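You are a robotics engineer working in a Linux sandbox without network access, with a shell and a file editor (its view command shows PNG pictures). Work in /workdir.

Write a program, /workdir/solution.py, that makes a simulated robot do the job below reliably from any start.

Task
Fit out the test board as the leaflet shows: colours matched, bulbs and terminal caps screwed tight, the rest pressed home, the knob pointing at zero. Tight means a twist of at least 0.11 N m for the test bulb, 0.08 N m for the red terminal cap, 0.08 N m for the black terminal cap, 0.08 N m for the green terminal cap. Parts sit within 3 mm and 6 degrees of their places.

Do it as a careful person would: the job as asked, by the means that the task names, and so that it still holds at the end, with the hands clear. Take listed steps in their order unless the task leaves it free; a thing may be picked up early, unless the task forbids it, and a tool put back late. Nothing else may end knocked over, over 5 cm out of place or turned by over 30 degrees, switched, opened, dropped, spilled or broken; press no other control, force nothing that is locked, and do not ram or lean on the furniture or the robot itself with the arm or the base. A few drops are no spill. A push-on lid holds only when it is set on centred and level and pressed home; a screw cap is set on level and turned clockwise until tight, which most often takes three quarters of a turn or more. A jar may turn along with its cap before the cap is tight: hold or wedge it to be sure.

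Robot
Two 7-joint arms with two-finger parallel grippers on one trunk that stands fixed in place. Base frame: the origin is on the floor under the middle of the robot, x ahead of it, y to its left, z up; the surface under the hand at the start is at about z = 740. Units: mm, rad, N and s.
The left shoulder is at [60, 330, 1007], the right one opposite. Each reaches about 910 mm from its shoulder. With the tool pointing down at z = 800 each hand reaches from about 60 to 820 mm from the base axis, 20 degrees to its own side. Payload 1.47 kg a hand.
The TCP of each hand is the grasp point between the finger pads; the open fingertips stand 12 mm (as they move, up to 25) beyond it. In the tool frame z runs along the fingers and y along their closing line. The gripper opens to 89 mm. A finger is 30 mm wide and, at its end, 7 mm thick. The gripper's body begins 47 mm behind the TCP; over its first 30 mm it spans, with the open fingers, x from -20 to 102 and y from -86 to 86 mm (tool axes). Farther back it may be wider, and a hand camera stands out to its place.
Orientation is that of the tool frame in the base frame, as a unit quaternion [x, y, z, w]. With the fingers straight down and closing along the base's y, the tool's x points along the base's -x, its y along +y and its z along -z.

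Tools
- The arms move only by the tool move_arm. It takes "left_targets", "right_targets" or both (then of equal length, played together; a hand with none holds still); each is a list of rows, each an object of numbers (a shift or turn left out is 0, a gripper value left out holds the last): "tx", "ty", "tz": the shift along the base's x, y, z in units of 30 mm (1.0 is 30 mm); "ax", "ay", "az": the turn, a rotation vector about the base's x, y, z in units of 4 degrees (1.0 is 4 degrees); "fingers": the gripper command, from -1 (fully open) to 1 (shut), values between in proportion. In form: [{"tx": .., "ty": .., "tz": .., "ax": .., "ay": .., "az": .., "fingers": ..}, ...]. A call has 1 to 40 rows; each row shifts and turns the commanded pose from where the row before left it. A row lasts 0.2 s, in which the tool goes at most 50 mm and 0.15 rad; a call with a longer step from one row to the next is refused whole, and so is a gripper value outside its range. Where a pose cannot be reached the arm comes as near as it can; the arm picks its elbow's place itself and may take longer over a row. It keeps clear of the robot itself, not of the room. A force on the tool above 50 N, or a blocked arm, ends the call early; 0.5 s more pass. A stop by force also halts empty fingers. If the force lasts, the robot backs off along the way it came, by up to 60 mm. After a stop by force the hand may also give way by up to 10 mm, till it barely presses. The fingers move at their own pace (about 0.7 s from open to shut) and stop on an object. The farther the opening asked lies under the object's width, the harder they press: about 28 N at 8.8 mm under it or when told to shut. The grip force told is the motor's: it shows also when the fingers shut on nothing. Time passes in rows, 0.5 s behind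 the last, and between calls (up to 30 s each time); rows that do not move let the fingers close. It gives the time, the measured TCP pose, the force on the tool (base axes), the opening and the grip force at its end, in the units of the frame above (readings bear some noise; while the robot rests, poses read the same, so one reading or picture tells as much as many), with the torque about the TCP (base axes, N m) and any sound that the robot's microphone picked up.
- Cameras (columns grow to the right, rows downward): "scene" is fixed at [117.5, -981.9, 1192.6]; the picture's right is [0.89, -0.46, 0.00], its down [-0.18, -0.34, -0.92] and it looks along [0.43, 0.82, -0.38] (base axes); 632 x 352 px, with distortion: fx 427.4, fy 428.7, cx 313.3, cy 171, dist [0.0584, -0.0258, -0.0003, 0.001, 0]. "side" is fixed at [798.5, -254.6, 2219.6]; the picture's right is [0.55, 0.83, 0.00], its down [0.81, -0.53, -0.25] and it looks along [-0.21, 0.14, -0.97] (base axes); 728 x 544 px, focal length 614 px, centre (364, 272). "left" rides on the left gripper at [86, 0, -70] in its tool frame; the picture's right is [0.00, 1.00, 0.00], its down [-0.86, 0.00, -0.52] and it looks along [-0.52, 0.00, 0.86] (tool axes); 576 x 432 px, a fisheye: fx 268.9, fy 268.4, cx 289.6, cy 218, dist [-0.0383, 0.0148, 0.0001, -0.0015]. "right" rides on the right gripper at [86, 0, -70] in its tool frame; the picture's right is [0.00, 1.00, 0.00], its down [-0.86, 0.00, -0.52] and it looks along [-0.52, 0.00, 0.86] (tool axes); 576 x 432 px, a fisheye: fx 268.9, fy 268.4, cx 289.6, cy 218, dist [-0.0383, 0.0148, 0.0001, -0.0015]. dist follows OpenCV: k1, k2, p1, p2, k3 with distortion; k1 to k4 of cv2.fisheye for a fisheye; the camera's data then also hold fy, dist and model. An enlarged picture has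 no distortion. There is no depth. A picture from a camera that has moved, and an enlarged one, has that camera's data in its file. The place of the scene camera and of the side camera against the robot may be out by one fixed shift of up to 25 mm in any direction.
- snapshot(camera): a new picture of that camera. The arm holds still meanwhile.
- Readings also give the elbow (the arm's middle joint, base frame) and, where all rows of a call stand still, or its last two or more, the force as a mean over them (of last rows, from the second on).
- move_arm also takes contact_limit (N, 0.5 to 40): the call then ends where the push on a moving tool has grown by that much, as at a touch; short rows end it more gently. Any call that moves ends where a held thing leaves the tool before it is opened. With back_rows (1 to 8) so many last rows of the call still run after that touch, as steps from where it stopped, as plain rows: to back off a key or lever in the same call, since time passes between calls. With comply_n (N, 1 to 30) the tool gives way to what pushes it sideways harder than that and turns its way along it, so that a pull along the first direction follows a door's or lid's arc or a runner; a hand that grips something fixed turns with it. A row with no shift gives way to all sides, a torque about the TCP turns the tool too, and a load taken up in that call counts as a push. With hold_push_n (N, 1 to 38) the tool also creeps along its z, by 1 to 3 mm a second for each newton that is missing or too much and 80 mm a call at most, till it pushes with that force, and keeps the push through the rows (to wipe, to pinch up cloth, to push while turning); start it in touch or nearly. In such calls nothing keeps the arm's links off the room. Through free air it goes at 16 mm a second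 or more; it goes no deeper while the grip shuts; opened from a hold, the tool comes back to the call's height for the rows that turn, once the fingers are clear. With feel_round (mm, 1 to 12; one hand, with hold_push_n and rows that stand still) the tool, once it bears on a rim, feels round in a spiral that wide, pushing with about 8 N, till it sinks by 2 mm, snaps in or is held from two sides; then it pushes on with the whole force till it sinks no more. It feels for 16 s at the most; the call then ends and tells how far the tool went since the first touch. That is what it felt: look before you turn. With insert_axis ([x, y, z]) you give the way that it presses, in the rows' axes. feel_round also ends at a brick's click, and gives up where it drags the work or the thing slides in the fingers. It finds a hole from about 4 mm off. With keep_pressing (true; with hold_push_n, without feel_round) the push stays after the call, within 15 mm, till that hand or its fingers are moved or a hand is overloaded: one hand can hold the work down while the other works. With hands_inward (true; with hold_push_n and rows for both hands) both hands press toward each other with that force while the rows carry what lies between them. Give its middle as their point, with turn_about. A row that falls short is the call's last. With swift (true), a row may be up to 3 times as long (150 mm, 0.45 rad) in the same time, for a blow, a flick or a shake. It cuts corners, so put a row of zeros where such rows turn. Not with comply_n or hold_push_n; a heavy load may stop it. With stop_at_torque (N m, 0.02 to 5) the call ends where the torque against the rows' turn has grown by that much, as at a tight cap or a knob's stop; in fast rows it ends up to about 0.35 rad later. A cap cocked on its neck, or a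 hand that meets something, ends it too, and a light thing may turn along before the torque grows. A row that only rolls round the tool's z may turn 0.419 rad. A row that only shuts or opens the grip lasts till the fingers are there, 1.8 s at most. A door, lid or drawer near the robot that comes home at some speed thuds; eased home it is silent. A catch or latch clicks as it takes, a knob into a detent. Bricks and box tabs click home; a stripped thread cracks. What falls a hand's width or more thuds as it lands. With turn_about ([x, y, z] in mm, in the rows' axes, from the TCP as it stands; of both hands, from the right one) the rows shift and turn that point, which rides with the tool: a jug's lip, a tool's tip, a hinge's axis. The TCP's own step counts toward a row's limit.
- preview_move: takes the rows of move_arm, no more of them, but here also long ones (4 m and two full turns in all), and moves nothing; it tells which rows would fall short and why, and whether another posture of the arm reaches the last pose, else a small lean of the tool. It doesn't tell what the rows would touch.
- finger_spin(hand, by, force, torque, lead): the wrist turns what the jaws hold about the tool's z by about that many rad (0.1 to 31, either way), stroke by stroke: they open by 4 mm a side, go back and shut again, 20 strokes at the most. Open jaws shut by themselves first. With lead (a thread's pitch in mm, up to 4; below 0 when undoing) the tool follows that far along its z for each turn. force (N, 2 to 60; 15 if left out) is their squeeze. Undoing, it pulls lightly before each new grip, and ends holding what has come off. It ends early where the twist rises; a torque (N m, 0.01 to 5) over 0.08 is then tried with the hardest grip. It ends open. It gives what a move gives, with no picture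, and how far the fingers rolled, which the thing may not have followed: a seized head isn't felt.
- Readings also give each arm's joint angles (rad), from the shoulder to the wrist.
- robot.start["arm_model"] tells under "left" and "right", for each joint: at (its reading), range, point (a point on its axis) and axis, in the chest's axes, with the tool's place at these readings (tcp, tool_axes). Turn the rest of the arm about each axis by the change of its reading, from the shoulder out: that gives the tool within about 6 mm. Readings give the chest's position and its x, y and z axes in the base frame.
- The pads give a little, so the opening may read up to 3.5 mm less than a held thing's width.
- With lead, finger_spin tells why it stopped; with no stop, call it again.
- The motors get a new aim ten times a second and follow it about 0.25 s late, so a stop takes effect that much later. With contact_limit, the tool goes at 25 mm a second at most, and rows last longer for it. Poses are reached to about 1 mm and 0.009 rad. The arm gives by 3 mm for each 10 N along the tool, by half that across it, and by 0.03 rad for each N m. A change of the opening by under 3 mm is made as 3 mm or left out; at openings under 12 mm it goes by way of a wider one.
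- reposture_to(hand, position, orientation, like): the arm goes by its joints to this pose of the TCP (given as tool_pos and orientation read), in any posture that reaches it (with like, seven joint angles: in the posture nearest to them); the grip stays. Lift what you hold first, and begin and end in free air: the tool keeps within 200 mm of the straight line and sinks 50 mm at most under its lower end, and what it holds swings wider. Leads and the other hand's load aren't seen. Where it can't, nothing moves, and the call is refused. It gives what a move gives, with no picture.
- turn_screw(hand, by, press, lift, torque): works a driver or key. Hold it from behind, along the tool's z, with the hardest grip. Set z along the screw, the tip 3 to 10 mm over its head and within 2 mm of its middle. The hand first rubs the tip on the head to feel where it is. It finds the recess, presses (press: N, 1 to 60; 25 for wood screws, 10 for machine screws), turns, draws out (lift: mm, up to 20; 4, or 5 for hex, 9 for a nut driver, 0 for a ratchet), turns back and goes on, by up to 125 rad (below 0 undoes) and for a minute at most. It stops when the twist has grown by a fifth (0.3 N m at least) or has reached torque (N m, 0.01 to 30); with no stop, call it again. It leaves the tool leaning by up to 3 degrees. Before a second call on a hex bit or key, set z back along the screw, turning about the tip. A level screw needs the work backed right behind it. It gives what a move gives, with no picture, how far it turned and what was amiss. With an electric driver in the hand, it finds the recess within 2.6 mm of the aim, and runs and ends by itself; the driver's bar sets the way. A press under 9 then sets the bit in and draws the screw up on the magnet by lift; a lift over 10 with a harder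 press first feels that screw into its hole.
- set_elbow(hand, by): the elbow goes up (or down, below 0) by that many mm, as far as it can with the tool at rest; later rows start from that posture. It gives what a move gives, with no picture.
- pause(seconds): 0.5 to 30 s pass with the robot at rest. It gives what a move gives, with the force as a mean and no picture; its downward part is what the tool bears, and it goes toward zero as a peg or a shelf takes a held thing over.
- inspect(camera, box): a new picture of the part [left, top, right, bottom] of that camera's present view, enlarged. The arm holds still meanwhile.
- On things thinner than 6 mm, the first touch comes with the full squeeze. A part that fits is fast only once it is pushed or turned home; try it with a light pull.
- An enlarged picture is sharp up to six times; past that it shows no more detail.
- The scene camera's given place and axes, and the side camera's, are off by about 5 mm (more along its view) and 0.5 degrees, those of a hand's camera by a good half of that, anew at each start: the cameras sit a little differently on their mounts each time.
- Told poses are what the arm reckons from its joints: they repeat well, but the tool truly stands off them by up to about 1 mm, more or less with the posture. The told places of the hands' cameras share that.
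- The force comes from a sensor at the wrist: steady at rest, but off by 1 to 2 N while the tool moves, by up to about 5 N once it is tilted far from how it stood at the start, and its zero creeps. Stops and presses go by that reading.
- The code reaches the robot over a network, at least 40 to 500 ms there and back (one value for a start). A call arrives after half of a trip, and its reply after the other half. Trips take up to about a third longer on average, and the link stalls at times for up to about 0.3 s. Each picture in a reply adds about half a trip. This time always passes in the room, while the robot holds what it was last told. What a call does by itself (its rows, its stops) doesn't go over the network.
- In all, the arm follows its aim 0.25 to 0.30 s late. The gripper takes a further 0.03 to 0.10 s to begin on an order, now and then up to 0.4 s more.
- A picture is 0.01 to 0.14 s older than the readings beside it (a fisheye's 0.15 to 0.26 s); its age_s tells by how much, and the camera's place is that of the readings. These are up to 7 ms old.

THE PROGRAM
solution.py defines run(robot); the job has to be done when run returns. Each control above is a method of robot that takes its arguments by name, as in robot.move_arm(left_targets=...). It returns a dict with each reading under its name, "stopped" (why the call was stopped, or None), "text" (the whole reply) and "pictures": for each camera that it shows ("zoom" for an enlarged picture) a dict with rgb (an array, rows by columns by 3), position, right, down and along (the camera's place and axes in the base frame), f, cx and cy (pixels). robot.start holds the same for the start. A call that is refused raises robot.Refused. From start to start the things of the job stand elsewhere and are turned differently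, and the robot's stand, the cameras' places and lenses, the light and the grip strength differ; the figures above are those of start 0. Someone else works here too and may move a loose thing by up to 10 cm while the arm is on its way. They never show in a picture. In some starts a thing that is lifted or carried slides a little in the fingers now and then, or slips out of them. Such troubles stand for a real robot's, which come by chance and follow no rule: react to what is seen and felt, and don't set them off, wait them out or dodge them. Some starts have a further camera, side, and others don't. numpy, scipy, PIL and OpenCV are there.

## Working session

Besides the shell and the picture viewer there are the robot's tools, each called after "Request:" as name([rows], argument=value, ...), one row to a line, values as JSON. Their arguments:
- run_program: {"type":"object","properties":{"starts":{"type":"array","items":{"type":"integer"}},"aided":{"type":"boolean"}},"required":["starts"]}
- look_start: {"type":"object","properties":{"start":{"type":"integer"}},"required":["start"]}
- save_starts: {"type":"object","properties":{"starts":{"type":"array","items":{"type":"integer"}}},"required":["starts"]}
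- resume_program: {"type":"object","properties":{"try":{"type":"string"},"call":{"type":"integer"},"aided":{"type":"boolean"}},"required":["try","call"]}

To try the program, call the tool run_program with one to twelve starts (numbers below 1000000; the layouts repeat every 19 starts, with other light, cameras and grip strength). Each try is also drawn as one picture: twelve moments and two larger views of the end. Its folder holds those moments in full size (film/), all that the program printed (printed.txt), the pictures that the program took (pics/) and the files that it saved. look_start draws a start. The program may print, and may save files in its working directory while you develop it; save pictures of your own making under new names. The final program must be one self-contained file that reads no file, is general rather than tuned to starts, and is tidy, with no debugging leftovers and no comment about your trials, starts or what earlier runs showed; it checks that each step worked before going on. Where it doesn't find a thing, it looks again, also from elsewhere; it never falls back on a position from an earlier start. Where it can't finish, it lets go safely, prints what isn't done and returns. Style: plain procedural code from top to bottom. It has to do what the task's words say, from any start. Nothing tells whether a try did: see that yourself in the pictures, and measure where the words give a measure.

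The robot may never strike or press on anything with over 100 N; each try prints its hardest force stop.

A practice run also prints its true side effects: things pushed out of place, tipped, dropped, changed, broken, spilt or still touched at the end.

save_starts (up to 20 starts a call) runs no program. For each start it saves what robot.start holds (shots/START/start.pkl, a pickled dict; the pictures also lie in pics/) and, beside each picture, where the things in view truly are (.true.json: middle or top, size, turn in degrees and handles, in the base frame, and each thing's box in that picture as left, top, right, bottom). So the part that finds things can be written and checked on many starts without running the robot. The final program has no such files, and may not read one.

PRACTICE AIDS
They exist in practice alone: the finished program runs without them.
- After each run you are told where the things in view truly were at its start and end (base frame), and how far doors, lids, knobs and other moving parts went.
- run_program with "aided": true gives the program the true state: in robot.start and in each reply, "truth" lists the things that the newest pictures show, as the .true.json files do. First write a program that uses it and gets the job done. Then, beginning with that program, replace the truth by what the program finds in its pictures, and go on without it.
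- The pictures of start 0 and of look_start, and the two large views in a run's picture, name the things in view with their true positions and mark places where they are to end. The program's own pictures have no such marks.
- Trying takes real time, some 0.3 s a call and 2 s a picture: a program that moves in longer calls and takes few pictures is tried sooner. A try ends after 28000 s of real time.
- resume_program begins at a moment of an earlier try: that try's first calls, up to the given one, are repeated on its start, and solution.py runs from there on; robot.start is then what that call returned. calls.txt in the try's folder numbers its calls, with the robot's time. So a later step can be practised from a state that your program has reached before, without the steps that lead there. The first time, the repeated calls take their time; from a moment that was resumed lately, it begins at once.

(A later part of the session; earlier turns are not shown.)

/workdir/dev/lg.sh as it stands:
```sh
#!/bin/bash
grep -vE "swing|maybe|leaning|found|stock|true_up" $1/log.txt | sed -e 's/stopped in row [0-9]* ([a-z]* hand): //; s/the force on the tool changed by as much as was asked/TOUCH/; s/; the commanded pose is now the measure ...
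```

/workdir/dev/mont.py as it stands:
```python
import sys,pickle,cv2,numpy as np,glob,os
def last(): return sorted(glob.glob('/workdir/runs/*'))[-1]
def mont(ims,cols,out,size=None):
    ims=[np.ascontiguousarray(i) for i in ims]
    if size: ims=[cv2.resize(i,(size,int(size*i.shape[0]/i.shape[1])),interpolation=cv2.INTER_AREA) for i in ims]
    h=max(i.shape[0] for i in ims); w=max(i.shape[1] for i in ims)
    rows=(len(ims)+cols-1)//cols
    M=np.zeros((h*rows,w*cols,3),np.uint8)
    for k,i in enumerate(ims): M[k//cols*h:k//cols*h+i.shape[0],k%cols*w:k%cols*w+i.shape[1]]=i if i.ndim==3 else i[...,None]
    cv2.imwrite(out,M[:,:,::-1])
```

Request:
run_program(starts=[323,324,325,326,327,328,329,330,332,335,340,341])

```text
start 323: the program ran to its end; ended at 2031 s after 860 calls; force stops 0; side effects: none; picture: runs/048_start323/film.png
truly, at the start (base frame, mm): test bulb middle [683.0, 314.0, 759.0], turned 134.0 degrees; test bulb middle [727.0, 92.0, 759.0], turned 22.0 degrees; fuse carrier middle [353.0, -230.0, 752.0], turned 28.0 degrees; fuse carrier middle [808.0, -403.0, 752.0], turned -63.0 degrees; black capacitor middle [352.0, 219.0, 752.0], turned 66.0 degrees; shorting link middle [377.0, -90.0, 746.0], turned 131.0 degrees; yellow capacitor middle [750.0, 236.0, 753.0], turned -98.0 degrees; shorting link middle [383.0, 406.0, 746.0], turned 158.0 degrees; blue capacitor middle [312.0, 41.0, 755.0], turned 123.0 degrees; shorting link middle [584.0, 431.0, 746.0], turned 65.0 degrees; red capacitor middle [533.0, 172.0, 756.0], turned 55.0 degrees; shorting link middle [512.0, 399.0, 746.0], turned 169.0 degrees; regulator knob middle [403.0, -356.0, 749.0], turned -16.0 degrees; orange lens middle [678.0,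 -295.0, 748.0], turned -99.0 degrees; green lens middle [505.0, -600.0, 748.0], turned -159.0 degrees; red terminal cap middle [533.0, -312.0, 749.0], turned 167.0 degrees
truly, at the end (base frame, mm): test bulb middle [599.0, 85.0, 816.0], turned 61.0 degrees; test bulb middle [599.0, 5.0, 816.0], turned 20.0 degrees; fuse carrier middle [596.0, -145.0, 796.0], turned 90.0 degrees; fuse carrier middle [596.0, -200.0, 796.0], turned 90.0 degrees; black capacitor middle [531.0, 93.0, 805.0], turned -90.0 degrees; shorting link middle [466.0, 37.0, 793.0], turned -90.0 degrees; yellow capacitor middle [531.0, 37.0, 807.0], turned 90.0 degrees; shorting link middle [447.0, -75.0, 793.0], turned 90.0 degrees; blue capacitor middle [531.0, -18.0, 808.0], turned -90.0 degrees; shorting link middle [447.0, 93.0, 793.0], turned 90.0 degrees; red capacitor middle [531.0, -75.0, 810.0], turned -90.0 degrees; shorting link middle [466.0, -19.0, 793.0], turned 90.0 degrees; regulator knob middle [517.0, -149.0, 786.0], turned -90.0 degrees; orange lens middle [537.0, -211.0, 783.0], turned -65.0 degrees; green lens middle [499.0, -211.0, 783.0], turned -132.0 degrees; red terminal cap middle [451.0, -127.0, 791.0], turned -160.0 degrees
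Setback: there is no clear way for the right hand
Setback: there is no clear way for the right hand
Setback: there is no clear way for the right hand
Setback: there is no clear way for the right hand
Setback: the black capacitor has to be taken otherwise
Setback: the black terminal cap could not be picked up
The board is fitted out.
cpu 111

start 324: the program ran to its end; ended at 1903 s after 866 calls; force stops 0; side effects: none; picture: runs/048_start324/film.png
truly, at the start (base frame, mm): test bulb middle [853.0, 258.0, 759.0], turned 64.0 degrees; test bulb middle [779.0, 150.0, 759.0], turned -40.0 degrees; fuse carrier middle [553.0, -390.0, 752.0], turned 111.0 degrees; fuse carrier middle [467.0, -291.0, 752.0], turned -52.0 degrees; black capacitor middle [699.0, 126.0, 752.0], turned -105.0 degrees; shorting link middle [447.0, 69.0, 746.0], turned -75.0 degrees; yellow capacitor middle [601.0, 135.0, 753.0], turned 96.0 degrees; shorting link middle [778.0, 391.0, 746.0], turned 28.0 degrees; blue capacitor middle [813.0, 38.0, 755.0], turned 149.0 degrees; shorting link middle [564.0, 402.0, 746.0], turned -123.0 degrees; red capacitor middle [441.0, 185.0, 756.0], turned -59.0 degrees; shorting link middle [543.0, 107.0, 746.0], turned -98.0 degrees; regulator knob middle [512.0, -465.0, 749.0], turned -40.0 degrees; orange lens middle [597.0, -490.0, 748.0], turned -23.0 degrees; green lens middle [622.0, -579.0, 748.0], turned 117.0 degrees; red terminal cap middle [586.0, -308.0, 749.0], turned -104.0 degrees
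truly, at the end (base frame, mm): test bulb middle [699.0, 35.0, 816.0], turned -57.0 degrees; test bulb middle [699.0, -45.0, 816.0], turned 101.0 degrees; fuse carrier middle [696.0, -195.0, 796.0], turned 90.0 degrees; fuse carrier middle [698.0, -250.0, 796.0], turned 90.0 degrees; black capacitor middle [631.0, 43.0, 805.0], turned 90.0 degrees; shorting link middle [547.0, 43.0, 793.0], turned 90.0 degrees; yellow capacitor middle [631.0, -13.0, 807.0], turned 90.0 degrees; shorting link middle [548.0, -125.0, 793.0], turned 90.0 degrees; blue capacitor middle [631.0, -69.0, 808.0], turned 90.0 degrees; shorting link middle [567.0, -13.0, 793.0], turned 90.0 degrees; red capacitor middle [631.0, -125.0, 810.0], turned 90.0 degrees; shorting link middle [567.0, -69.0, 793.0], turned 90.0 degrees; regulator knob middle [617.0, -199.0, 786.0], turned -90.0 degrees; orange lens middle [637.0, -261.0, 783.0], turned 5.0 degrees; green lens middle [599.0, -261.0, 783.0], turned 145.0 degrees; red terminal cap middle [551.0, -177.0, 791.0], turned -160.0 degrees
Setback: the blue capacitor slipped out of the fingers
The board is fitted out.
cpu 106

start 325: the program ran to its end; ended at 1795 s after 843 calls; force stops 1, the hardest at 50 N; side effects: none; picture: runs/048_start325/film.png
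truly, at the start (base frame, mm): test bulb middle [674.0, 182.0, 759.0], turned 100.0 degrees; test bulb middle [634.0, 134.0, 759.0], turned 165.0 degrees; fuse carrier middle [639.0, -200.0, 752.0], turned -176.0 degrees; fuse carrier middle [678.0, -336.0, 752.0], turned 30.0 degrees; black capacitor middle [338.0, 50.0, 752.0], turned -125.0 degrees; shorting link middle [295.0, 349.0, 746.0], turned 68.0 degrees; yellow capacitor middle [532.0, 101.0, 753.0], turned 68.0 degrees; shorting link middle [670.0, 354.0, 746.0], turned -30.0 degrees; blue capacitor middle [323.0, -29.0, 755.0], turned -160.0 degrees; shorting link middle [293.0, -239.0, 746.0], turned -26.0 degrees; red capacitor middle [664.0, 40.0, 756.0], turned 143.0 degrees; shorting link middle [646.0, -42.0, 746.0], turned -165.0 degrees; regulator knob middle [380.0, -356.0, 749.0], turned -111.0 degrees; orange lens middle [737.0, -464.0, 748.0], turned 165.0 degrees; green lens middle [400.0, -501.0, 748.0], turned 86.0 degrees; red terminal cap middle [431.0, -308.0, 749.0], turned 144.0 degrees
truly, at the end (base frame, mm): test bulb middle [549.0, -45.0, 816.0], turned -23.0 degrees; test bulb middle [549.0, 35.0, 816.0], turned 16.0 degrees; fuse carrier middle [546.0, -195.0, 796.0], turned 90.0 degrees; fuse carrier middle [546.0, -250.0, 796.0], turned 90.0 degrees; black capacitor middle [481.0, 43.0, 806.0], turned -90.0 degrees; shorting link middle [417.0, -69.0, 793.0], turned -90.0 degrees; yellow capacitor middle [481.0, -13.0, 807.0], turned -90.0 degrees; shorting link middle [397.0, 43.0, 793.0], turned 90.0 degrees; blue capacitor middle [481.0, -69.0, 808.0], turned -90.0 degrees; shorting link middle [417.0, -13.0, 793.0], turned 90.0 degrees; red capacitor middle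 [481.0, -124.0, 810.0], turned 90.0 degrees; shorting link middle [398.0, -125.0, 793.0], turned 90.0 degrees; regulator knob middle [467.0, -199.0, 786.0], turned -90.0 degrees; orange lens middle [487.0, -261.0, 783.0], turned -131.0 degrees; green lens middle [449.0, -261.0, 783.0], turned 147.0 degrees; red terminal cap middle [401.0, -177.0, 791.0], turned -118.0 degrees
Setback: the link could not be picked up
The board is fitted out.
cpu 130

start 326: the program ran to its end; ended at 1652 s after 782 calls; force stops 0; side effects: none; picture: runs/048_start326/film.png
truly, at the start (base frame, mm): test bulb middle [729.0, 315.0, 759.0], turned -168.0 degrees; test bulb middle [610.0, 185.0, 782.0], turned -90.0 degrees; fuse carrier middle [427.0, -464.0, 752.0], turned 122.0 degrees; fuse carrier middle [593.0, -575.0, 752.0], turned -87.0 degrees; black capacitor middle [461.0, 410.0, 752.0], turned 97.0 degrees; shorting link middle [746.0, 179.0, 746.0], turned 119.0 degrees; yellow capacitor middle [327.0, 50.0, 753.0], turned 143.0 degrees; shorting link middle [579.0, 339.0, 746.0], turned 112.0 degrees; blue capacitor middle [463.0, 107.0, 755.0], turned -89.0 degrees; shorting link middle [372.0, 385.0, 746.0], turned -159.0 degrees; red capacitor middle [321.0, 256.0, 756.0], turned 27.0 degrees; shorting link middle [334.0, 145.0, 746.0], turned -152.0 degrees; regulator knob middle [504.0, -447.0, 749.0], turned -100.0 degrees; orange lens middle [380.0, -372.0, 748.0], turned -155.0 degrees; green lens middle [376.0, -334.0, 748.0], turned 146.0 degrees; red terminal cap middle [347.0, -285.0, 749.0], turned 33.0 degrees
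truly, at the end (base frame, mm): test bulb middle [599.0, -45.0, 816.0], turned 41.0 degrees; test bulb middle [599.0, 35.0, 816.0], turned -86.0 degrees; fuse carrier middle [596.0, -195.0, 796.0], turned 90.0 degrees; fuse carrier middle [597.0, -250.0, 796.0], turned 90.0 degrees; black capacitor middle [531.0, 42.0, 805.0], turned 90.0 degrees; shorting link middle [466.0, -69.0, 793.0], turned 90.0 degrees; yellow capacitor middle [531.0, -13.0, 807.0], turned -90.0 degrees; shorting link middle [447.0, 43.0, 793.0], turned 90.0 degrees; blue capacitor middle [531.0, -69.0, 808.0], turned 90.0 degrees; shorting link middle [448.0, -125.0, 793.0], turned -90.0 degrees; red capacitor middle [531.0, -125.0, 810.0], turned -90.0 degrees; shorting link middle [466.0, -13.0, 793.0], turned -90.0 degrees; regulator knob middle [517.0, -199.0, 786.0], turned -90.0 degrees; orange lens middle [537.0, -261.0, 783.0], turned -100.0 degrees; green lens middle [499.0, -261.0, 783.0], turned 176.0 degrees; red terminal cap middle [451.0, -177.0, 791.0], turned 66.0 degrees
The board is fitted out.
cpu 89

start 327: the program ran to its end; ended at 2056 s after 854 calls; force stops 0; side effects: none; picture: runs/048_start327/film.png
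truly, at the start (base frame, mm): test bulb middle [739.0, 418.0, 764.0], turned -38.0 degrees; test bulb middle [852.0, 344.0, 759.0], turned -13.0 degrees; fuse carrier middle [683.0, -297.0, 754.0], turned -8.0 degrees; fuse carrier middle [404.0, -207.0, 752.0], turned -79.0 degrees; black capacitor middle [527.0, 312.0, 752.0], turned -75.0 degrees; shorting link middle [431.0, 601.0, 746.0], turned -40.0 degrees; yellow capacitor middle [667.0, 313.0, 753.0], turned 68.0 degrees; shorting link middle [513.0, 562.0, 746.0], turned -14.0 degrees; blue capacitor middle [714.0, 290.0, 755.0], turned 84.0 degrees; shorting link middle [652.0, 589.0, 746.0], turned 155.0 degrees; red capacitor middle [755.0, 545.0, 756.0], turned -58.0 degrees; shorting link middle [404.0, 267.0, 746.0], turned -24.0 degrees; regulator knob middle [476.0, -164.0, 749.0], turned -113.0 degrees; orange lens middle [394.0, -23.0, 748.0], turned -80.0 degrees; green lens middle [664.0, -378.0, 748.0], turned 96.0 degrees; red terminal cap middle [411.0, -102.0, 749.0], turned 99.0 degrees
truly, at the end (base frame, mm): test bulb middle [649.0, 235.0, 816.0], turned 22.0 degrees; test bulb middle [649.0, 155.0, 816.0], turned -31.0 degrees; fuse carrier middle [646.0, -50.0, 796.0], turned 90.0 degrees; fuse carrier middle [646.0, 5.0, 796.0], turned -90.0 degrees; black capacitor middle [581.0, 243.0, 805.0], turned -90.0 degrees; shorting link middle [516.0, 131.0, 793.0], turned 90.0 degrees; yellow capacitor middle [581.0, 188.0, 807.0], turned -90.0 degrees; shorting link middle [516.0, 187.0, 793.0], turned 90.0 degrees; blue capacitor middle [581.0, 131.0, 808.0], turned 90.0 degrees; shorting link middle [497.0, 75.0, 793.0], turned 90.0 degrees; red capacitor middle [581.0,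 75.0, 810.0], turned 90.0 degrees; shorting link middle [497.0, 243.0, 793.0], turned -90.0 degrees; regulator knob middle [567.0, 1.0, 786.0], turned -89.0 degrees; orange lens middle [587.0, -61.0, 783.0], turned -79.0 degrees; green lens middle [549.0, -61.0, 783.0], turned 127.0 degrees; red terminal cap middle [501.0, 23.0, 791.0], turned 105.0 degrees
The board is fitted out.
cpu 110

start 328: the program ran to its end; ended at 1883 s after 858 calls; force stops 0; side effects: none; picture: runs/048_start328/film.png
truly, at the start (base frame, mm): test bulb middle [701.0, 327.0, 759.0], turned 106.0 degrees; test bulb middle [612.0, 216.0, 759.0], turned 48.0 degrees; fuse carrier middle [585.0, -515.0, 752.0], turned 58.0 degrees; fuse carrier middle [343.0, -332.0, 752.0], turned 151.0 degrees; black capacitor middle [740.0, 196.0, 752.0], turned -163.0 degrees; shorting link middle [360.0, 101.0, 746.0], turned 61.0 degrees; yellow capacitor middle [684.0, 418.0, 753.0], turned -89.0 degrees; shorting link middle [416.0, 216.0, 746.0], turned -34.0 degrees; blue capacitor middle [363.0, 13.0, 755.0], turned 95.0 degrees; shorting link middle [392.0, 478.0, 746.0], turned -146.0 degrees; red capacitor middle [526.0, 496.0, 756.0], turned 111.0 degrees; shorting link middle [342.0, 388.0, 746.0], turned 121.0 degrees; regulator knob middle [484.0, -317.0, 749.0], turned 73.0 degrees; orange lens middle [360.0, -89.0, 748.0], turned -173.0 degrees; green lens middle [572.0, -240.0, 748.0], turned -157.0 degrees; red terminal cap middle [347.0, -252.0, 749.0], turned 175.0 degrees
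truly, at the end (base frame, mm): test bulb middle [599.0, 135.0, 816.0], turned -44.0 degrees; test bulb middle [599.0, 55.0, 816.0], turned 83.0 degrees; fuse carrier middle [596.0, -150.0, 796.0], turned 90.0 degrees; fuse carrier middle [597.0, -95.0, 796.0], turned 90.0 degrees; black capacitor middle [531.0, 143.0, 805.0], turned 90.0 degrees; shorting link middle [447.0, 143.0, 793.0], turned -90.0 degrees; yellow capacitor middle [531.0, 87.0, 807.0], turned 90.0 degrees; shorting link middle [466.0, 31.0, 793.0], turned -90.0 degrees; blue capacitor middle [531.0, 31.0, 808.0], turned 90.0 degrees; shorting link middle [467.0, 87.0, 793.0], turned 90.0 degrees; red capacitor middle [531.0, -25.0, 810.0], turned 90.0 degrees; shorting link middle [447.0, -25.0, 793.0], turned -90.0 degrees; regulator knob middle [517.0, -99.0, 786.0], turned -89.0 degrees; orange lens middle [537.0, -161.0, 783.0], turned -172.0 degrees; green lens middle [499.0, -161.0, 783.0], turned -35.0 degrees; red terminal cap middle [451.0, -77.0, 791.0], turned -147.0 degrees
Setback: the bulb has to be taken otherwise
Setback: the bulb could not be picked up
Setback: the black terminal cap could not be picked up
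The board is fitted out.
cpu 123

start 329: the program ran to its end; ended at 1677 s after 792 calls; force stops 0; side effects: none; picture: runs/048_start329/film.png
truly, at the start (base frame, mm): test bulb middle [560.0, 325.0, 782.0], turned -90.0 degrees; test bulb middle [701.0, 272.0, 759.0], turned 29.0 degrees; fuse carrier middle [311.0, -230.0, 752.0], turned 30.0 degrees; fuse carrier middle [536.0, -513.0, 752.0], turned 99.0 degrees; black capacitor middle [521.0, 432.0, 752.0], turned 160.0 degrees; shorting link middle [413.0, 159.0, 746.0], turned -106.0 degrees; yellow capacitor middle [305.0, 408.0, 753.0], turned 61.0 degrees; shorting link middle [288.0, 307.0, 746.0], turned 1.0 degrees; blue capacitor middle [440.0, 423.0, 755.0], turned 139.0 degrees; shorting link middle [699.0, 142.0, 746.0], turned 92.0 degrees; red capacitor middle [311.0, 151.0, 756.0], turned -118.0 degrees; shorting link middle [243.0, -94.0, 746.0], turned -173.0 degrees; regulator knob middle [356.0, -385.0, 749.0], turned -116.0 degrees; orange lens middle [542.0, -286.0, 748.0], turned 175.0 degrees; green lens middle [295.0, -379.0, 748.0], turned 96.0 degrees; red terminal cap middle [381.0, -297.0, 749.0], turned 61.0 degrees
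truly, at the end (base frame, mm): test bulb middle [549.0, 85.0, 816.0], turned -111.0 degrees; test bulb middle [549.0, 5.0, 816.0], turned 12.0 degrees; fuse carrier middle [547.0, -145.0, 796.0], turned 90.0 degrees; fuse carrier middle [546.0, -200.0, 796.0], turned 90.0 degrees; black capacitor middle [481.0, 93.0, 805.0], turned 90.0 degrees; shorting link middle [398.0, -75.0, 793.0], turned -90.0 degrees; yellow capacitor middle [481.0, 37.0, 807.0], turned 90.0 degrees; shorting link middle [417.0, -19.0, 793.0], turned -90.0 degrees; blue capacitor middle [481.0, -19.0, 808.0], turned 90.0 degrees; shorting link middle [397.0, 93.0, 793.0], turned 90.0 degrees; red capacitor middle [481.0, -74.0, 810.0], turned -90.0 degrees; shorting link middle [416.0, 37.0, 793.0], turned 90.0 degrees; regulator knob middle [467.0, -149.0, 786.0], turned -91.0 degrees; orange lens middle [487.0, -211.0, 783.0], turned 175.0 degrees; green lens middle [449.0, -211.0, 783.0], turned 96.0 degrees; red terminal cap middle [401.0, -127.0, 791.0], turned 63.0 degrees
The board is fitted out.
cpu 110

start 330: the program ran to its end; ended at 1734 s after 830 calls; force stops 0; side effects: none; picture: runs/048_start330/film.png
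truly, at the start (base frame, mm): test bulb middle [739.0, 583.0, 759.0], turned -154.0 degrees; test bulb middle [660.0, 385.0, 782.0], turned -90.0 degrees; fuse carrier middle [745.0, -139.0, 752.0], turned -22.0 degrees; fuse carrier middle [628.0, -386.0, 752.0], turned -176.0 degrees; black capacitor middle [396.0, 461.0, 752.0], turned -71.0 degrees; shorting link middle [414.0, 299.0, 746.0], turned -102.0 degrees; yellow capacitor middle [419.0, 52.0, 753.0], turned -97.0 degrees; shorting link middle [378.0, 384.0, 746.0], turned 44.0 degrees; blue capacitor middle [425.0, 225.0, 755.0], turned -111.0 degrees; shorting link middle [731.0, 328.0, 746.0], turned 74.0 degrees; red capacitor middle [468.0, 553.0, 756.0], turned 127.0 degrees; shorting link middle [727.0, 175.0, 746.0], turned 143.0 degrees; regulator knob middle [542.0, -297.0, 749.0], turned 94.0 degrees; orange lens middle [496.0, -252.0, 748.0], turned 27.0 degrees; green lens middle [447.0, -162.0, 748.0], turned 74.0 degrees; red terminal cap middle [415.0, -209.0, 749.0], turned -72.0 degrees
truly, at the end (base frame, mm): test bulb middle [649.0, 155.0, 816.0], turned -130.0 degrees; test bulb middle [649.0, 235.0, 816.0], turned -82.0 degrees; fuse carrier middle [646.0, -50.0, 796.0], turned 90.0 degrees; fuse carrier middle [647.0, 5.0, 796.0], turned -90.0 degrees; black capacitor middle [581.0, 244.0, 805.0], turned 90.0 degrees; shorting link middle [516.0, 187.0, 793.0], turned 90.0 degrees; yellow capacitor middle [581.0, 187.0, 807.0], turned -90.0 degrees; shorting link middle [516.0, 131.0, 793.0], turned 90.0 degrees; blue capacitor middle [581.0, 132.0, 808.0], turned 90.0 degrees; shorting link middle [497.0, 75.0, 793.0], turned -90.0 degrees; red capacitor middle [581.0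, 75.0, 810.0], turned 90.0 degrees; shorting link middle [497.0, 243.0, 793.0], turned -91.0 degrees; regulator knob middle [567.0, 1.0, 786.0], turned -90.0 degrees; orange lens middle [587.0, -61.0, 783.0], turned 56.0 degrees; green lens middle [549.0, -61.0, 783.0], turned 108.0 degrees; red terminal cap middle [501.0, 23.0, 791.0], turned -37.0 degrees
Setback: the blue capacitor is not where it was
Setback: the link has to be taken otherwise
Setback: the link had to be left to find its own rest
The board is fitted out.
cpu 116

start 332: the program ran to its end; ended at 1883 s after 881 calls; force stops 0; side effects: none; picture: runs/048_start332/film.png
truly, at the start (base frame, mm): test bulb middle [586.0, 373.0, 759.0], turned 166.0 degrees; test bulb middle [710.0, 185.0, 782.0], turned -90.0 degrees; fuse carrier middle [662.0, -323.0, 752.0], turned -21.0 degrees; fuse carrier middle [459.0, -184.0, 752.0], turned -6.0 degrees; black capacitor middle [570.0, 131.0, 752.0], turned 87.0 degrees; shorting link middle [820.0, 228.0, 746.0], turned -123.0 degrees; yellow capacitor middle [627.0, 129.0, 753.0], turned 116.0 degrees; shorting link middle [846.0, 157.0, 746.0], turned 150.0 degrees; blue capacitor middle [450.0, 113.0, 755.0], turned -2.0 degrees; shorting link middle [766.0, 117.0, 746.0], turned -109.0 degrees; red capacitor middle [412.0, 39.0, 756.0], turned 105.0 degrees; shorting link middle [836.0, 70.0, 746.0], turned 149.0 degrees; regulator knob middle [598.0, -436.0, 749.0], turned -74.0 degrees; orange lens middle [469.0, -288.0, 748.0], turned -107.0 degrees; green lens middle [442.0, -328.0, 748.0], turned -145.0 degrees; red terminal cap middle [516.0, -332.0, 749.0], turned -114.0 degrees
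truly, at the end (base frame, mm): test bulb middle [699.0, -45.0, 816.0], turned 6.0 degrees; test bulb middle [699.0, 35.0, 816.0], turned -85.0 degrees; fuse carrier middle [697.0, -250.0, 796.0], turned 90.0 degrees; fuse carrier middle [697.0, -195.0, 796.0], turned 90.0 degrees; black capacitor middle [631.0, 44.0, 805.0], turned -90.0 degrees; shorting link middle [567.0, -13.0, 793.0], turned -90.0 degrees; yellow capacitor middle [631.0, -12.0, 807.0], turned 90.0 degrees; shorting link middle [547.0, 43.0, 793.0], turned -90.0 degrees; blue capacitor middle [631.0, -68.0, 808.0], turned -90.0 degrees; shorting link middle [548.0, -125.0, 793.0], turned -90.0 degrees; red capacitor middle [631.0, -125.0, 810.0], turned 90.0 degrees; shorting link middle [567.0, -69.0, 793.0], turned -90.0 degrees; regulator knob middle [617.0, -199.0, 786.0], turned -90.0 degrees; orange lens middle [637.0, -261.0, 783.0], turned -106.0 degrees; green lens middle [599.0, -261.0, 783.0], turned -144.0 degrees; red terminal cap middle [551.0, -177.0, 791.0], turned -75.0 degrees
Setback: the fuse did not go in
Setback: the link slipped out of the fingers
Setback: the link had to be dragged free
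The board is fitted out.
cpu 100

start 335: the program ran to its end; ended at 1868 s after 891 calls; force stops 0; side effects: none; picture: runs/048_start335/film.png
truly, at the start (base frame, mm): test bulb middle [518.0, 280.0, 759.0], turned 161.0 degrees; test bulb middle [720.0, 225.0, 758.0], turned -85.0 degrees; fuse carrier middle [491.0, -435.0, 752.0], turned 1.0 degrees; fuse carrier middle [619.0, -417.0, 752.0], turned -160.0 degrees; black capacitor middle [373.0, 420.0, 752.0], turned -5.0 degrees; shorting link middle [871.0, 305.0, 746.0], turned 128.0 degrees; yellow capacitor middle [392.0, 36.0, 753.0], turned -67.0 degrees; shorting link middle [610.0, 254.0, 746.0], turned -168.0 degrees; blue capacitor middle [594.0, 555.0, 755.0], turned -41.0 degrees; shorting link middle [787.0, 398.0, 746.0], turned -72.0 degrees; red capacitor middle [416.0, 232.0, 756.0], turned 156.0 degrees; shorting link middle [808.0, 283.0, 746.0], turned 148.0 degrees; regulator knob middle [482.0, -336.0, 749.0], turned -43.0 degrees; orange lens middle [538.0, -225.0, 748.0], turned 0.0 degrees; green lens middle [600.0, -186.0, 748.0], turned -174.0 degrees; red terminal cap middle [411.0, -48.0, 749.0], turned -29.0 degrees
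truly, at the end (base frame, mm): test bulb middle [649.0, 105.0, 816.0], turned -65.0 degrees; test bulb middle [649.0, 185.0, 816.0], turned 18.0 degrees; fuse carrier middle [647.0, -100.0, 796.0], turned 90.0 degrees; fuse carrier middle [646.0, -45.0, 796.0], turned -90.0 degrees; black capacitor middle [581.0, 193.0, 805.0], turned -90.0 degrees; shorting link middle [516.0, 81.0, 793.0], turned -90.0 degrees; yellow capacitor middle [581.0, 137.0, 807.0], turned -90.0 degrees; shorting link middle [497.0, 25.0, 793.0], turned -90.0 degrees; blue capacitor middle [581.0, 81.0, 808.0], turned 90.0 degrees; shorting link middle [516.0, 137.0, 793.0], turned -90.0 degrees; red capacitor middle [581.0, 25.0, 810.0], turned -90.0 degrees; shorting link middle [497.0, 193.0, 793.0], turned 90.0 degrees; regulator knob middle [567.0, -49.0, 786.0], turned -91.0 degrees; orange lens middle [587.0, -111.0, 783.0], turned 31.0 degrees; green lens middle [549.0, -111.0, 783.0], turned -175.0 degrees; red terminal cap middle [501.0, -27.0, 791.0], turned -25.0 degrees
Setback: the bulb is not where it was
Setback: the link had to be dragged free
Setback: the link had to be dragged free
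The board is fitted out.
cpu 109

start 340: the program ran to its end; ended at 1762 s after 830 calls; force stops 0; side effects: none; picture: runs/048_start340/film.png
truly, at the start (base frame, mm): test bulb middle [789.0, 284.0, 759.0], turned 91.0 degrees; test bulb middle [617.0, 212.0, 758.0], turned -83.0 degrees; fuse carrier middle [367.0, -239.0, 752.0], turned 61.0 degrees; fuse carrier middle [560.0, -473.0, 752.0], turned -20.0 degrees; black capacitor middle [347.0, 124.0, 752.0], turned 86.0 degrees; shorting link middle [665.0, 453.0, 746.0], turned -35.0 degrees; yellow capacitor middle [706.0, 120.0, 753.0], turned 145.0 degrees; shorting link middle [510.0, 222.0, 746.0], turned 45.0 degrees; blue capacitor middle [333.0, 269.0, 755.0], turned 84.0 degrees; shorting link middle [422.0, 199.0, 746.0], turned -153.0 degrees; red capacitor middle [482.0, 505.0, 756.0], turned -71.0 degrees; shorting link middle [352.0, 199.0, 746.0], turned 131.0 degrees; regulator knob middle [442.0, -293.0, 749.0], turned -86.0 degrees; orange lens middle [709.0, -174.0, 748.0], turned -172.0 degrees; green lens middle [757.0, -331.0, 748.0], turned -115.0 degrees; red terminal cap middle [576.0, -210.0, 749.0], turned -11.0 degrees
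truly, at the end (base frame, mm): test bulb middle [599.0, 135.0, 816.0], turned -83.0 degrees; test bulb middle [599.0, 55.0, 816.0], turned -53.0 degrees; fuse carrier middle [597.0, -95.0, 796.0], turned 90.0 degrees; fuse carrier middle [596.0, -150.0, 796.0], turned 90.0 degrees; black capacitor middle [531.0, 143.0, 805.0], turned -90.0 degrees; shorting link middle [466.0, 87.0, 793.0], turned 90.0 degrees; yellow capacitor middle [531.0, 87.0, 807.0], turned 90.0 degrees; shorting link middle [466.0, 31.0, 793.0], turned -90.0 degrees; blue capacitor middle [531.0, 31.0, 808.0], turned -90.0 degrees; shorting link middle [448.0, -25.0, 793.0], turned -90.0 degrees; red capacitor middle [531.0, -25.0, 810.0], turned 90.0 degrees; shorting link middle [447.0, 143.0, 793.0], turned -90.0 degrees; regulator knob middle [517.0, -99.0, 786.0], turned -91.0 degrees; orange lens middle [537.0, -161.0, 783.0], turned -144.0 degrees; green lens middle [499.0, -161.0, 783.0], turned -85.0 degrees; red terminal cap middle [451.0, -77.0, 791.0], turned -65.0 degrees
Setback: the link had to be dragged free
Setback: the link had to be dragged free
The board is fitted out.
cpu 106

start 341: the program ran to its end; ended at 1882 s after 900 calls; force stops 0; side effects: none; picture: runs/048_start341/film.png
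truly, at the start (base frame, mm): test bulb middle [710.0, 425.0, 782.0], turned -90.0 degrees; test bulb middle [710.0, 335.0, 782.0], turned -90.0 degrees; fuse carrier middle [772.0, -431.0, 752.0], turned -105.0 degrees; fuse carrier middle [519.0, -214.0, 752.0], turned -79.0 degrees; black capacitor middle [812.0, 229.0, 752.0], turned -24.0 degrees; shorting link middle [451.0, 298.0, 746.0], turned -47.0 degrees; yellow capacitor middle [477.0, 78.0, 753.0], turned 162.0 degrees; shorting link middle [809.0, 388.0, 746.0], turned -24.0 degrees; blue capacitor middle [458.0, 167.0, 755.0], turned 97.0 degrees; shorting link middle [876.0, 300.0, 746.0], turned -101.0 degrees; red capacitor middle [646.0, 270.0, 756.0], turned 78.0 degrees; shorting link middle [543.0, 257.0, 746.0], turned -155.0 degrees; regulator knob middle [604.0, -284.0, 749.0], turned -98.0 degrees; orange lens middle [817.0, -279.0, 748.0], turned -88.0 degrees; green lens middle [592.0, -184.0, 748.0], turned 124.0 degrees; red terminal cap middle [455.0, -105.0, 749.0], turned 139.0 degrees
truly, at the end (base frame, mm): test bulb middle [699.0, 105.0, 816.0], turned -113.0 degrees; test bulb middle [699.0, 185.0, 816.0], turned -81.0 degrees; fuse carrier middle [696.0, -100.0, 796.0], turned 90.0 degrees; fuse carrier middle [696.0, -45.0, 796.0], turned 90.0 degrees; black capacitor middle [631.0, 193.0, 805.0], turned -90.0 degrees; shorting link middle [566.0, 137.0, 793.0], turned -91.0 degrees; yellow capacitor middle [631.0, 137.0, 807.0], turned -90.0 degrees; shorting link middle [547.0, 193.0, 793.0], turned -90.0 degrees; blue capacitor middle [631.0, 82.0, 808.0], turned -90.0 degrees; shorting link middle [547.0, 25.0, 793.0], turned 90.0 degrees; red capacitor middle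 [631.0, 25.0, 810.0], turned -90.0 degrees; shorting link middle [566.0, 81.0, 793.0], turned -89.0 degrees; regulator knob middle [617.0, -49.0, 786.0], turned -90.0 degrees; orange lens middle [637.0, -111.0, 783.0], turned -55.0 degrees; green lens middle [599.0, -111.0, 783.0], turned 123.0 degrees; red terminal cap middle [551.0, -27.0, 791.0], turned 143.0 degrees
Setback: the blue capacitor is not where it was
Setback: the link had to be dragged free
The board is fitted out.
cpu 114
```

```bash
cd /workdir; cat dev/ends.py; python3 dev/ends.py 048; bash dev/lg.sh runs/048_start323 | grep -vE "pins|bore|examine|cl5|sink|eased|table" | grep -B8 -A10 "no clear way" | cut -c1-170 | head -60; echo; bash dev/lg.sh runs/048_start330 | grep -vE "pins|bore|examine|cl5|sink|eased|table" | grep -B6 -A6 -E "SETBACK the link" | cut -c1-170 | head -60
```

```text
"""last picture of each try of a run, and the screw results"""
import cv2,numpy as np,sys,glob,os,re
sys.path.insert(0,'/workdir/dev')
from mont import mont
ims=[]
for run in sys.argv[1:]:
  for d in sorted(glob.glob(f'/workdir/runs/{run}_*')):
    f=sorted(glob.glob(d+'/pics/*.png'),key=lambda f:int(os.path.basename(f).split('_')[0]))[-1]
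    im=cv2.imread(f)[:,:,::-1].copy()
    cv2.putText(im,os.path.basename(d),(10,40),0,1.2,(255,255,0),2)
    ims.append(im)
    t=open(d+'/log.txt').read()
    print(os.path.basename(d),re.findall(r"fingers rolled: (-?[\d.]+)",t),len(re.findall("rose to the torque",t)))
mont(ims,4,'/workdir/pics/a.png',360)
048_start323 ['18.5', '0.017', '17.977', '18.5', '0.175', '18.5', '0.175', '18.151'] 5
048_start324 ['18.326', '0.175', '18.5', '0.017', '18.309', '18.553', '18.291'] 5
048_start325 ['17.767', '18.134', '17.977', '0.698', '17.785', '18.5', '0.175'] 5
048_start326 ['17.942', '17.959', '17.942', '17.942', '18.326', '0.175'] 5
048_start327 ['18.326', '17.959', '18.151', '18.326', '18.675'] 5
048_start328 ['17.959', '17.785', '18.134', '18.5', '0.192', '18.5', '0.017'] 5
048_start329 ['18.134', '17.959', '17.959', '18.326', '0.175', '17.959'] 5
048_start330 ['18.151', '18.5', '0.035', '18.151', '18.151', '18.326'] 5
048_start332 ['17.959', '17.785', '18.483', '18.832', '18.675', '0.017'] 5
048_start335 ['18.117', '18.5', '0.017', '18.117', '18.134', '18.466'] 5
048_start340 ['17.959', '17.959', '18.134', '18.5', '0.175', '17.959'] 5
048_start341 ['18.169', '17.82', '17.994', '18.675', '18.343'] 5
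[88 191] SET fuse right [ 597.21 -145.07 789.99] cost 0.25
[91 198] grip fuse right 1 fit 1.22 foot moved [0.76 0. 1.1 ] turned [ 0. 1.59 -0. ] 
[92 202] over [-0.7 0.15 14.89]
[103 218] right {} [ 596.3 -145.3 825.5] F [4.2, 1.1, 14.0] w 42.00 heard: snap
[108 228] right {cl4} [ 597.5 -145.1 838.8] F [-0.1, 0.2, 1.1] w 0.00 TOUCH
[108 228] touch at 0.05 ['snap']
[111 232] seated fuse 0.78 [-0.17 -0.08 0.98] [ 0.04 0.27 -0.2 ]
[111 232] PICK fuse right carry [ 808.83 -402.87 752.09] cost 34.09 z [ 0.3 -0.6 -0.74] w 54.00 72.00
[113 237] SETBACK there is no clear way for the right hand 
[113 237] PICK fuse right carry [ 808.83 -402.87 752.09] cost 34.09 z [ 0.3 -0.6 -0.74] w 54.00 72.00
[113 237] SETBACK there is no clear way for the right hand 
[113 237] PICK fuse right carry [ 808.83 -402.87 752.09] cost 34.09 z [ 0.3 -0.6 -0.74] w 54.00 72.00
[113 237] SETBACK there is no clear way for the right hand 
[113 237] PICK fuse right carry [ 808.83 -402.87 752.09] cost 34.09 z [ 0.3 -0.6 -0.74] w 54.00 72.00
[113 237] SETBACK there is no clear way for the right hand 
[164 322] PICK fuse right carry [ 808.83 -402.87 752.09] cost 25.86 z [ 0.14 -0.28 -0.95] w 54.00 72.00
[168 336] hover fuse fit 0.98 1.41 moved [-0.71 -0.16 0.01] [-0.07 -0.01 0.18]
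[172 345] grip fuse right 1 fit 1.48 foot moved [-0.17 0. -0.18] turned [-0. -0.03 -0. ] 
[172 345] PUT fuse right [ 354.94 -216.85 753.68] z [-0.27 0.15 -0.95]
[175 354] grip fuse right 1 fit 1.41 foot moved [-0.06 0. -0.42] turned [-0. -1.97 -0. ] 
[176 359] right {cl4} [ 355.1 -216.8 767.7] F [0.3, 0.3, 0.9] w 54.00 TOUCH
[178 362] PICK fuse left side [ 350. -214. 751.82] cost 12.12 z [ 0.27 -0.15 -0.95] w 54.00 72.00
[183 373] hover fuse fit 0.98 1.35 moved [0.37 1.08 0.26] [ 0.11 -0.07 0.04]
[186 382] PASS fuse left side
[191 390] grip fuse left 2 fit 0.83 foot moved [-0.27 -0.2 -0.49] turned [ 0.18 0.5 -0.29] 

[430 899] right {} [580. 75. 844.2] F [3.6, 1.9, 14.9] w 32.00 heard: snap
[435 908] right {cl4} [581.6 76. 866.5] F [0.7, -0.2, 0.3] w 0.00 TOUCH
[435 908] touch at 0.26 ['snap']
[438 911] seated red capacitor 0.92 [0.41 0.09 1.2 ] [-0.03 0. -0.24]
[438 911] PICK link left carry [727.74 175.55 745.36] cost 21.35 z [-0. 0. -1.] w 29.00 47.00
[442 920] hover link fit 1.40 1.34 moved [-0.97 -1.04 -0.49] [ 0.01 -0.29 -0.19]
[442 920] SETBACK the link has to be taken otherwise 
[442 920] PICK link left carry [726.77 174.51 744.87] cost 22.66 z [ 0. 0. -1.] w 29.00 47.00
[444 922] hover link fit 1.40 1.53 moved [-0.11 0.88 -0.01] [-0.01 0.03 0.26]
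[448 931] grip link left 1 fit 1.24 foot moved [-0.23 0. -0.5 ] turned [ 0. -0.68 0. ] 
[448 931] PUT link left [401.67 180.5 745.38] z [ 0. -0. -1.]
[452 937] grip link left 1 fit 0.84 foot moved [-0.31 0. -0.87] turned [ 0. -0.6 0. ] 
[453 942] left {cl4} [411.9 175.1 767.1] F [-0.7, -0.1, 1.5] w 28.80 TOUCH
--
[589 1155] PICK link left carry [731.76 329. 745.23] cost 23.49 z [-0. 0. -1.] w 29.00 47.00
[591 1159] hover link fit 1.42 1.55 moved [-0.62 -0.66 -0.12] [ 0.17 -0.05 -0.18]
[595 1168] grip link left 1 fit 1.20 foot moved [-0.55 0. -2.4 ] turned [ 0. 2.13 -0. ] SLID
[595 1168] PUT link left [410.57 175.99 746.08] z [-0. 0. -1.]
[601 1179] grip link left 1 fit 1.12 foot moved [-0.1 0. -0.29] turned [ 0. 0.72 -0. ] 
[602 1184] left {cl4} [393.9 183.5 765.2] F [-0.1, -0.2, 0.2] w 28.80 TOUCH
[604 1186] SETBACK the link had to be left to find its own rest 
[611 1194] PICK link right side [406.35 178.04 745.47] cost 9.01 z [ 0. -0. -1.] w 29.00 47.00
[616 1203] hover link fit 1.34 1.44 moved [-0.89 0.13 -0.2 ] [-0.11 -0.1 1.22]
[619 1212] PASS link right side
[624 1218] grip link right 2 fit 1.03 foot moved [ 0.53 0.07 -0.4 ] turned [ 0. -0.08 0.13] 
[630 1228] grip link left 2 fit 1.23 foot moved [-0.3 0.02 -0.14] turned [-0.04 0.85 0.03] 
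[630 1228] SET link left [497.61 75.63 787.78] cost 0.21
```

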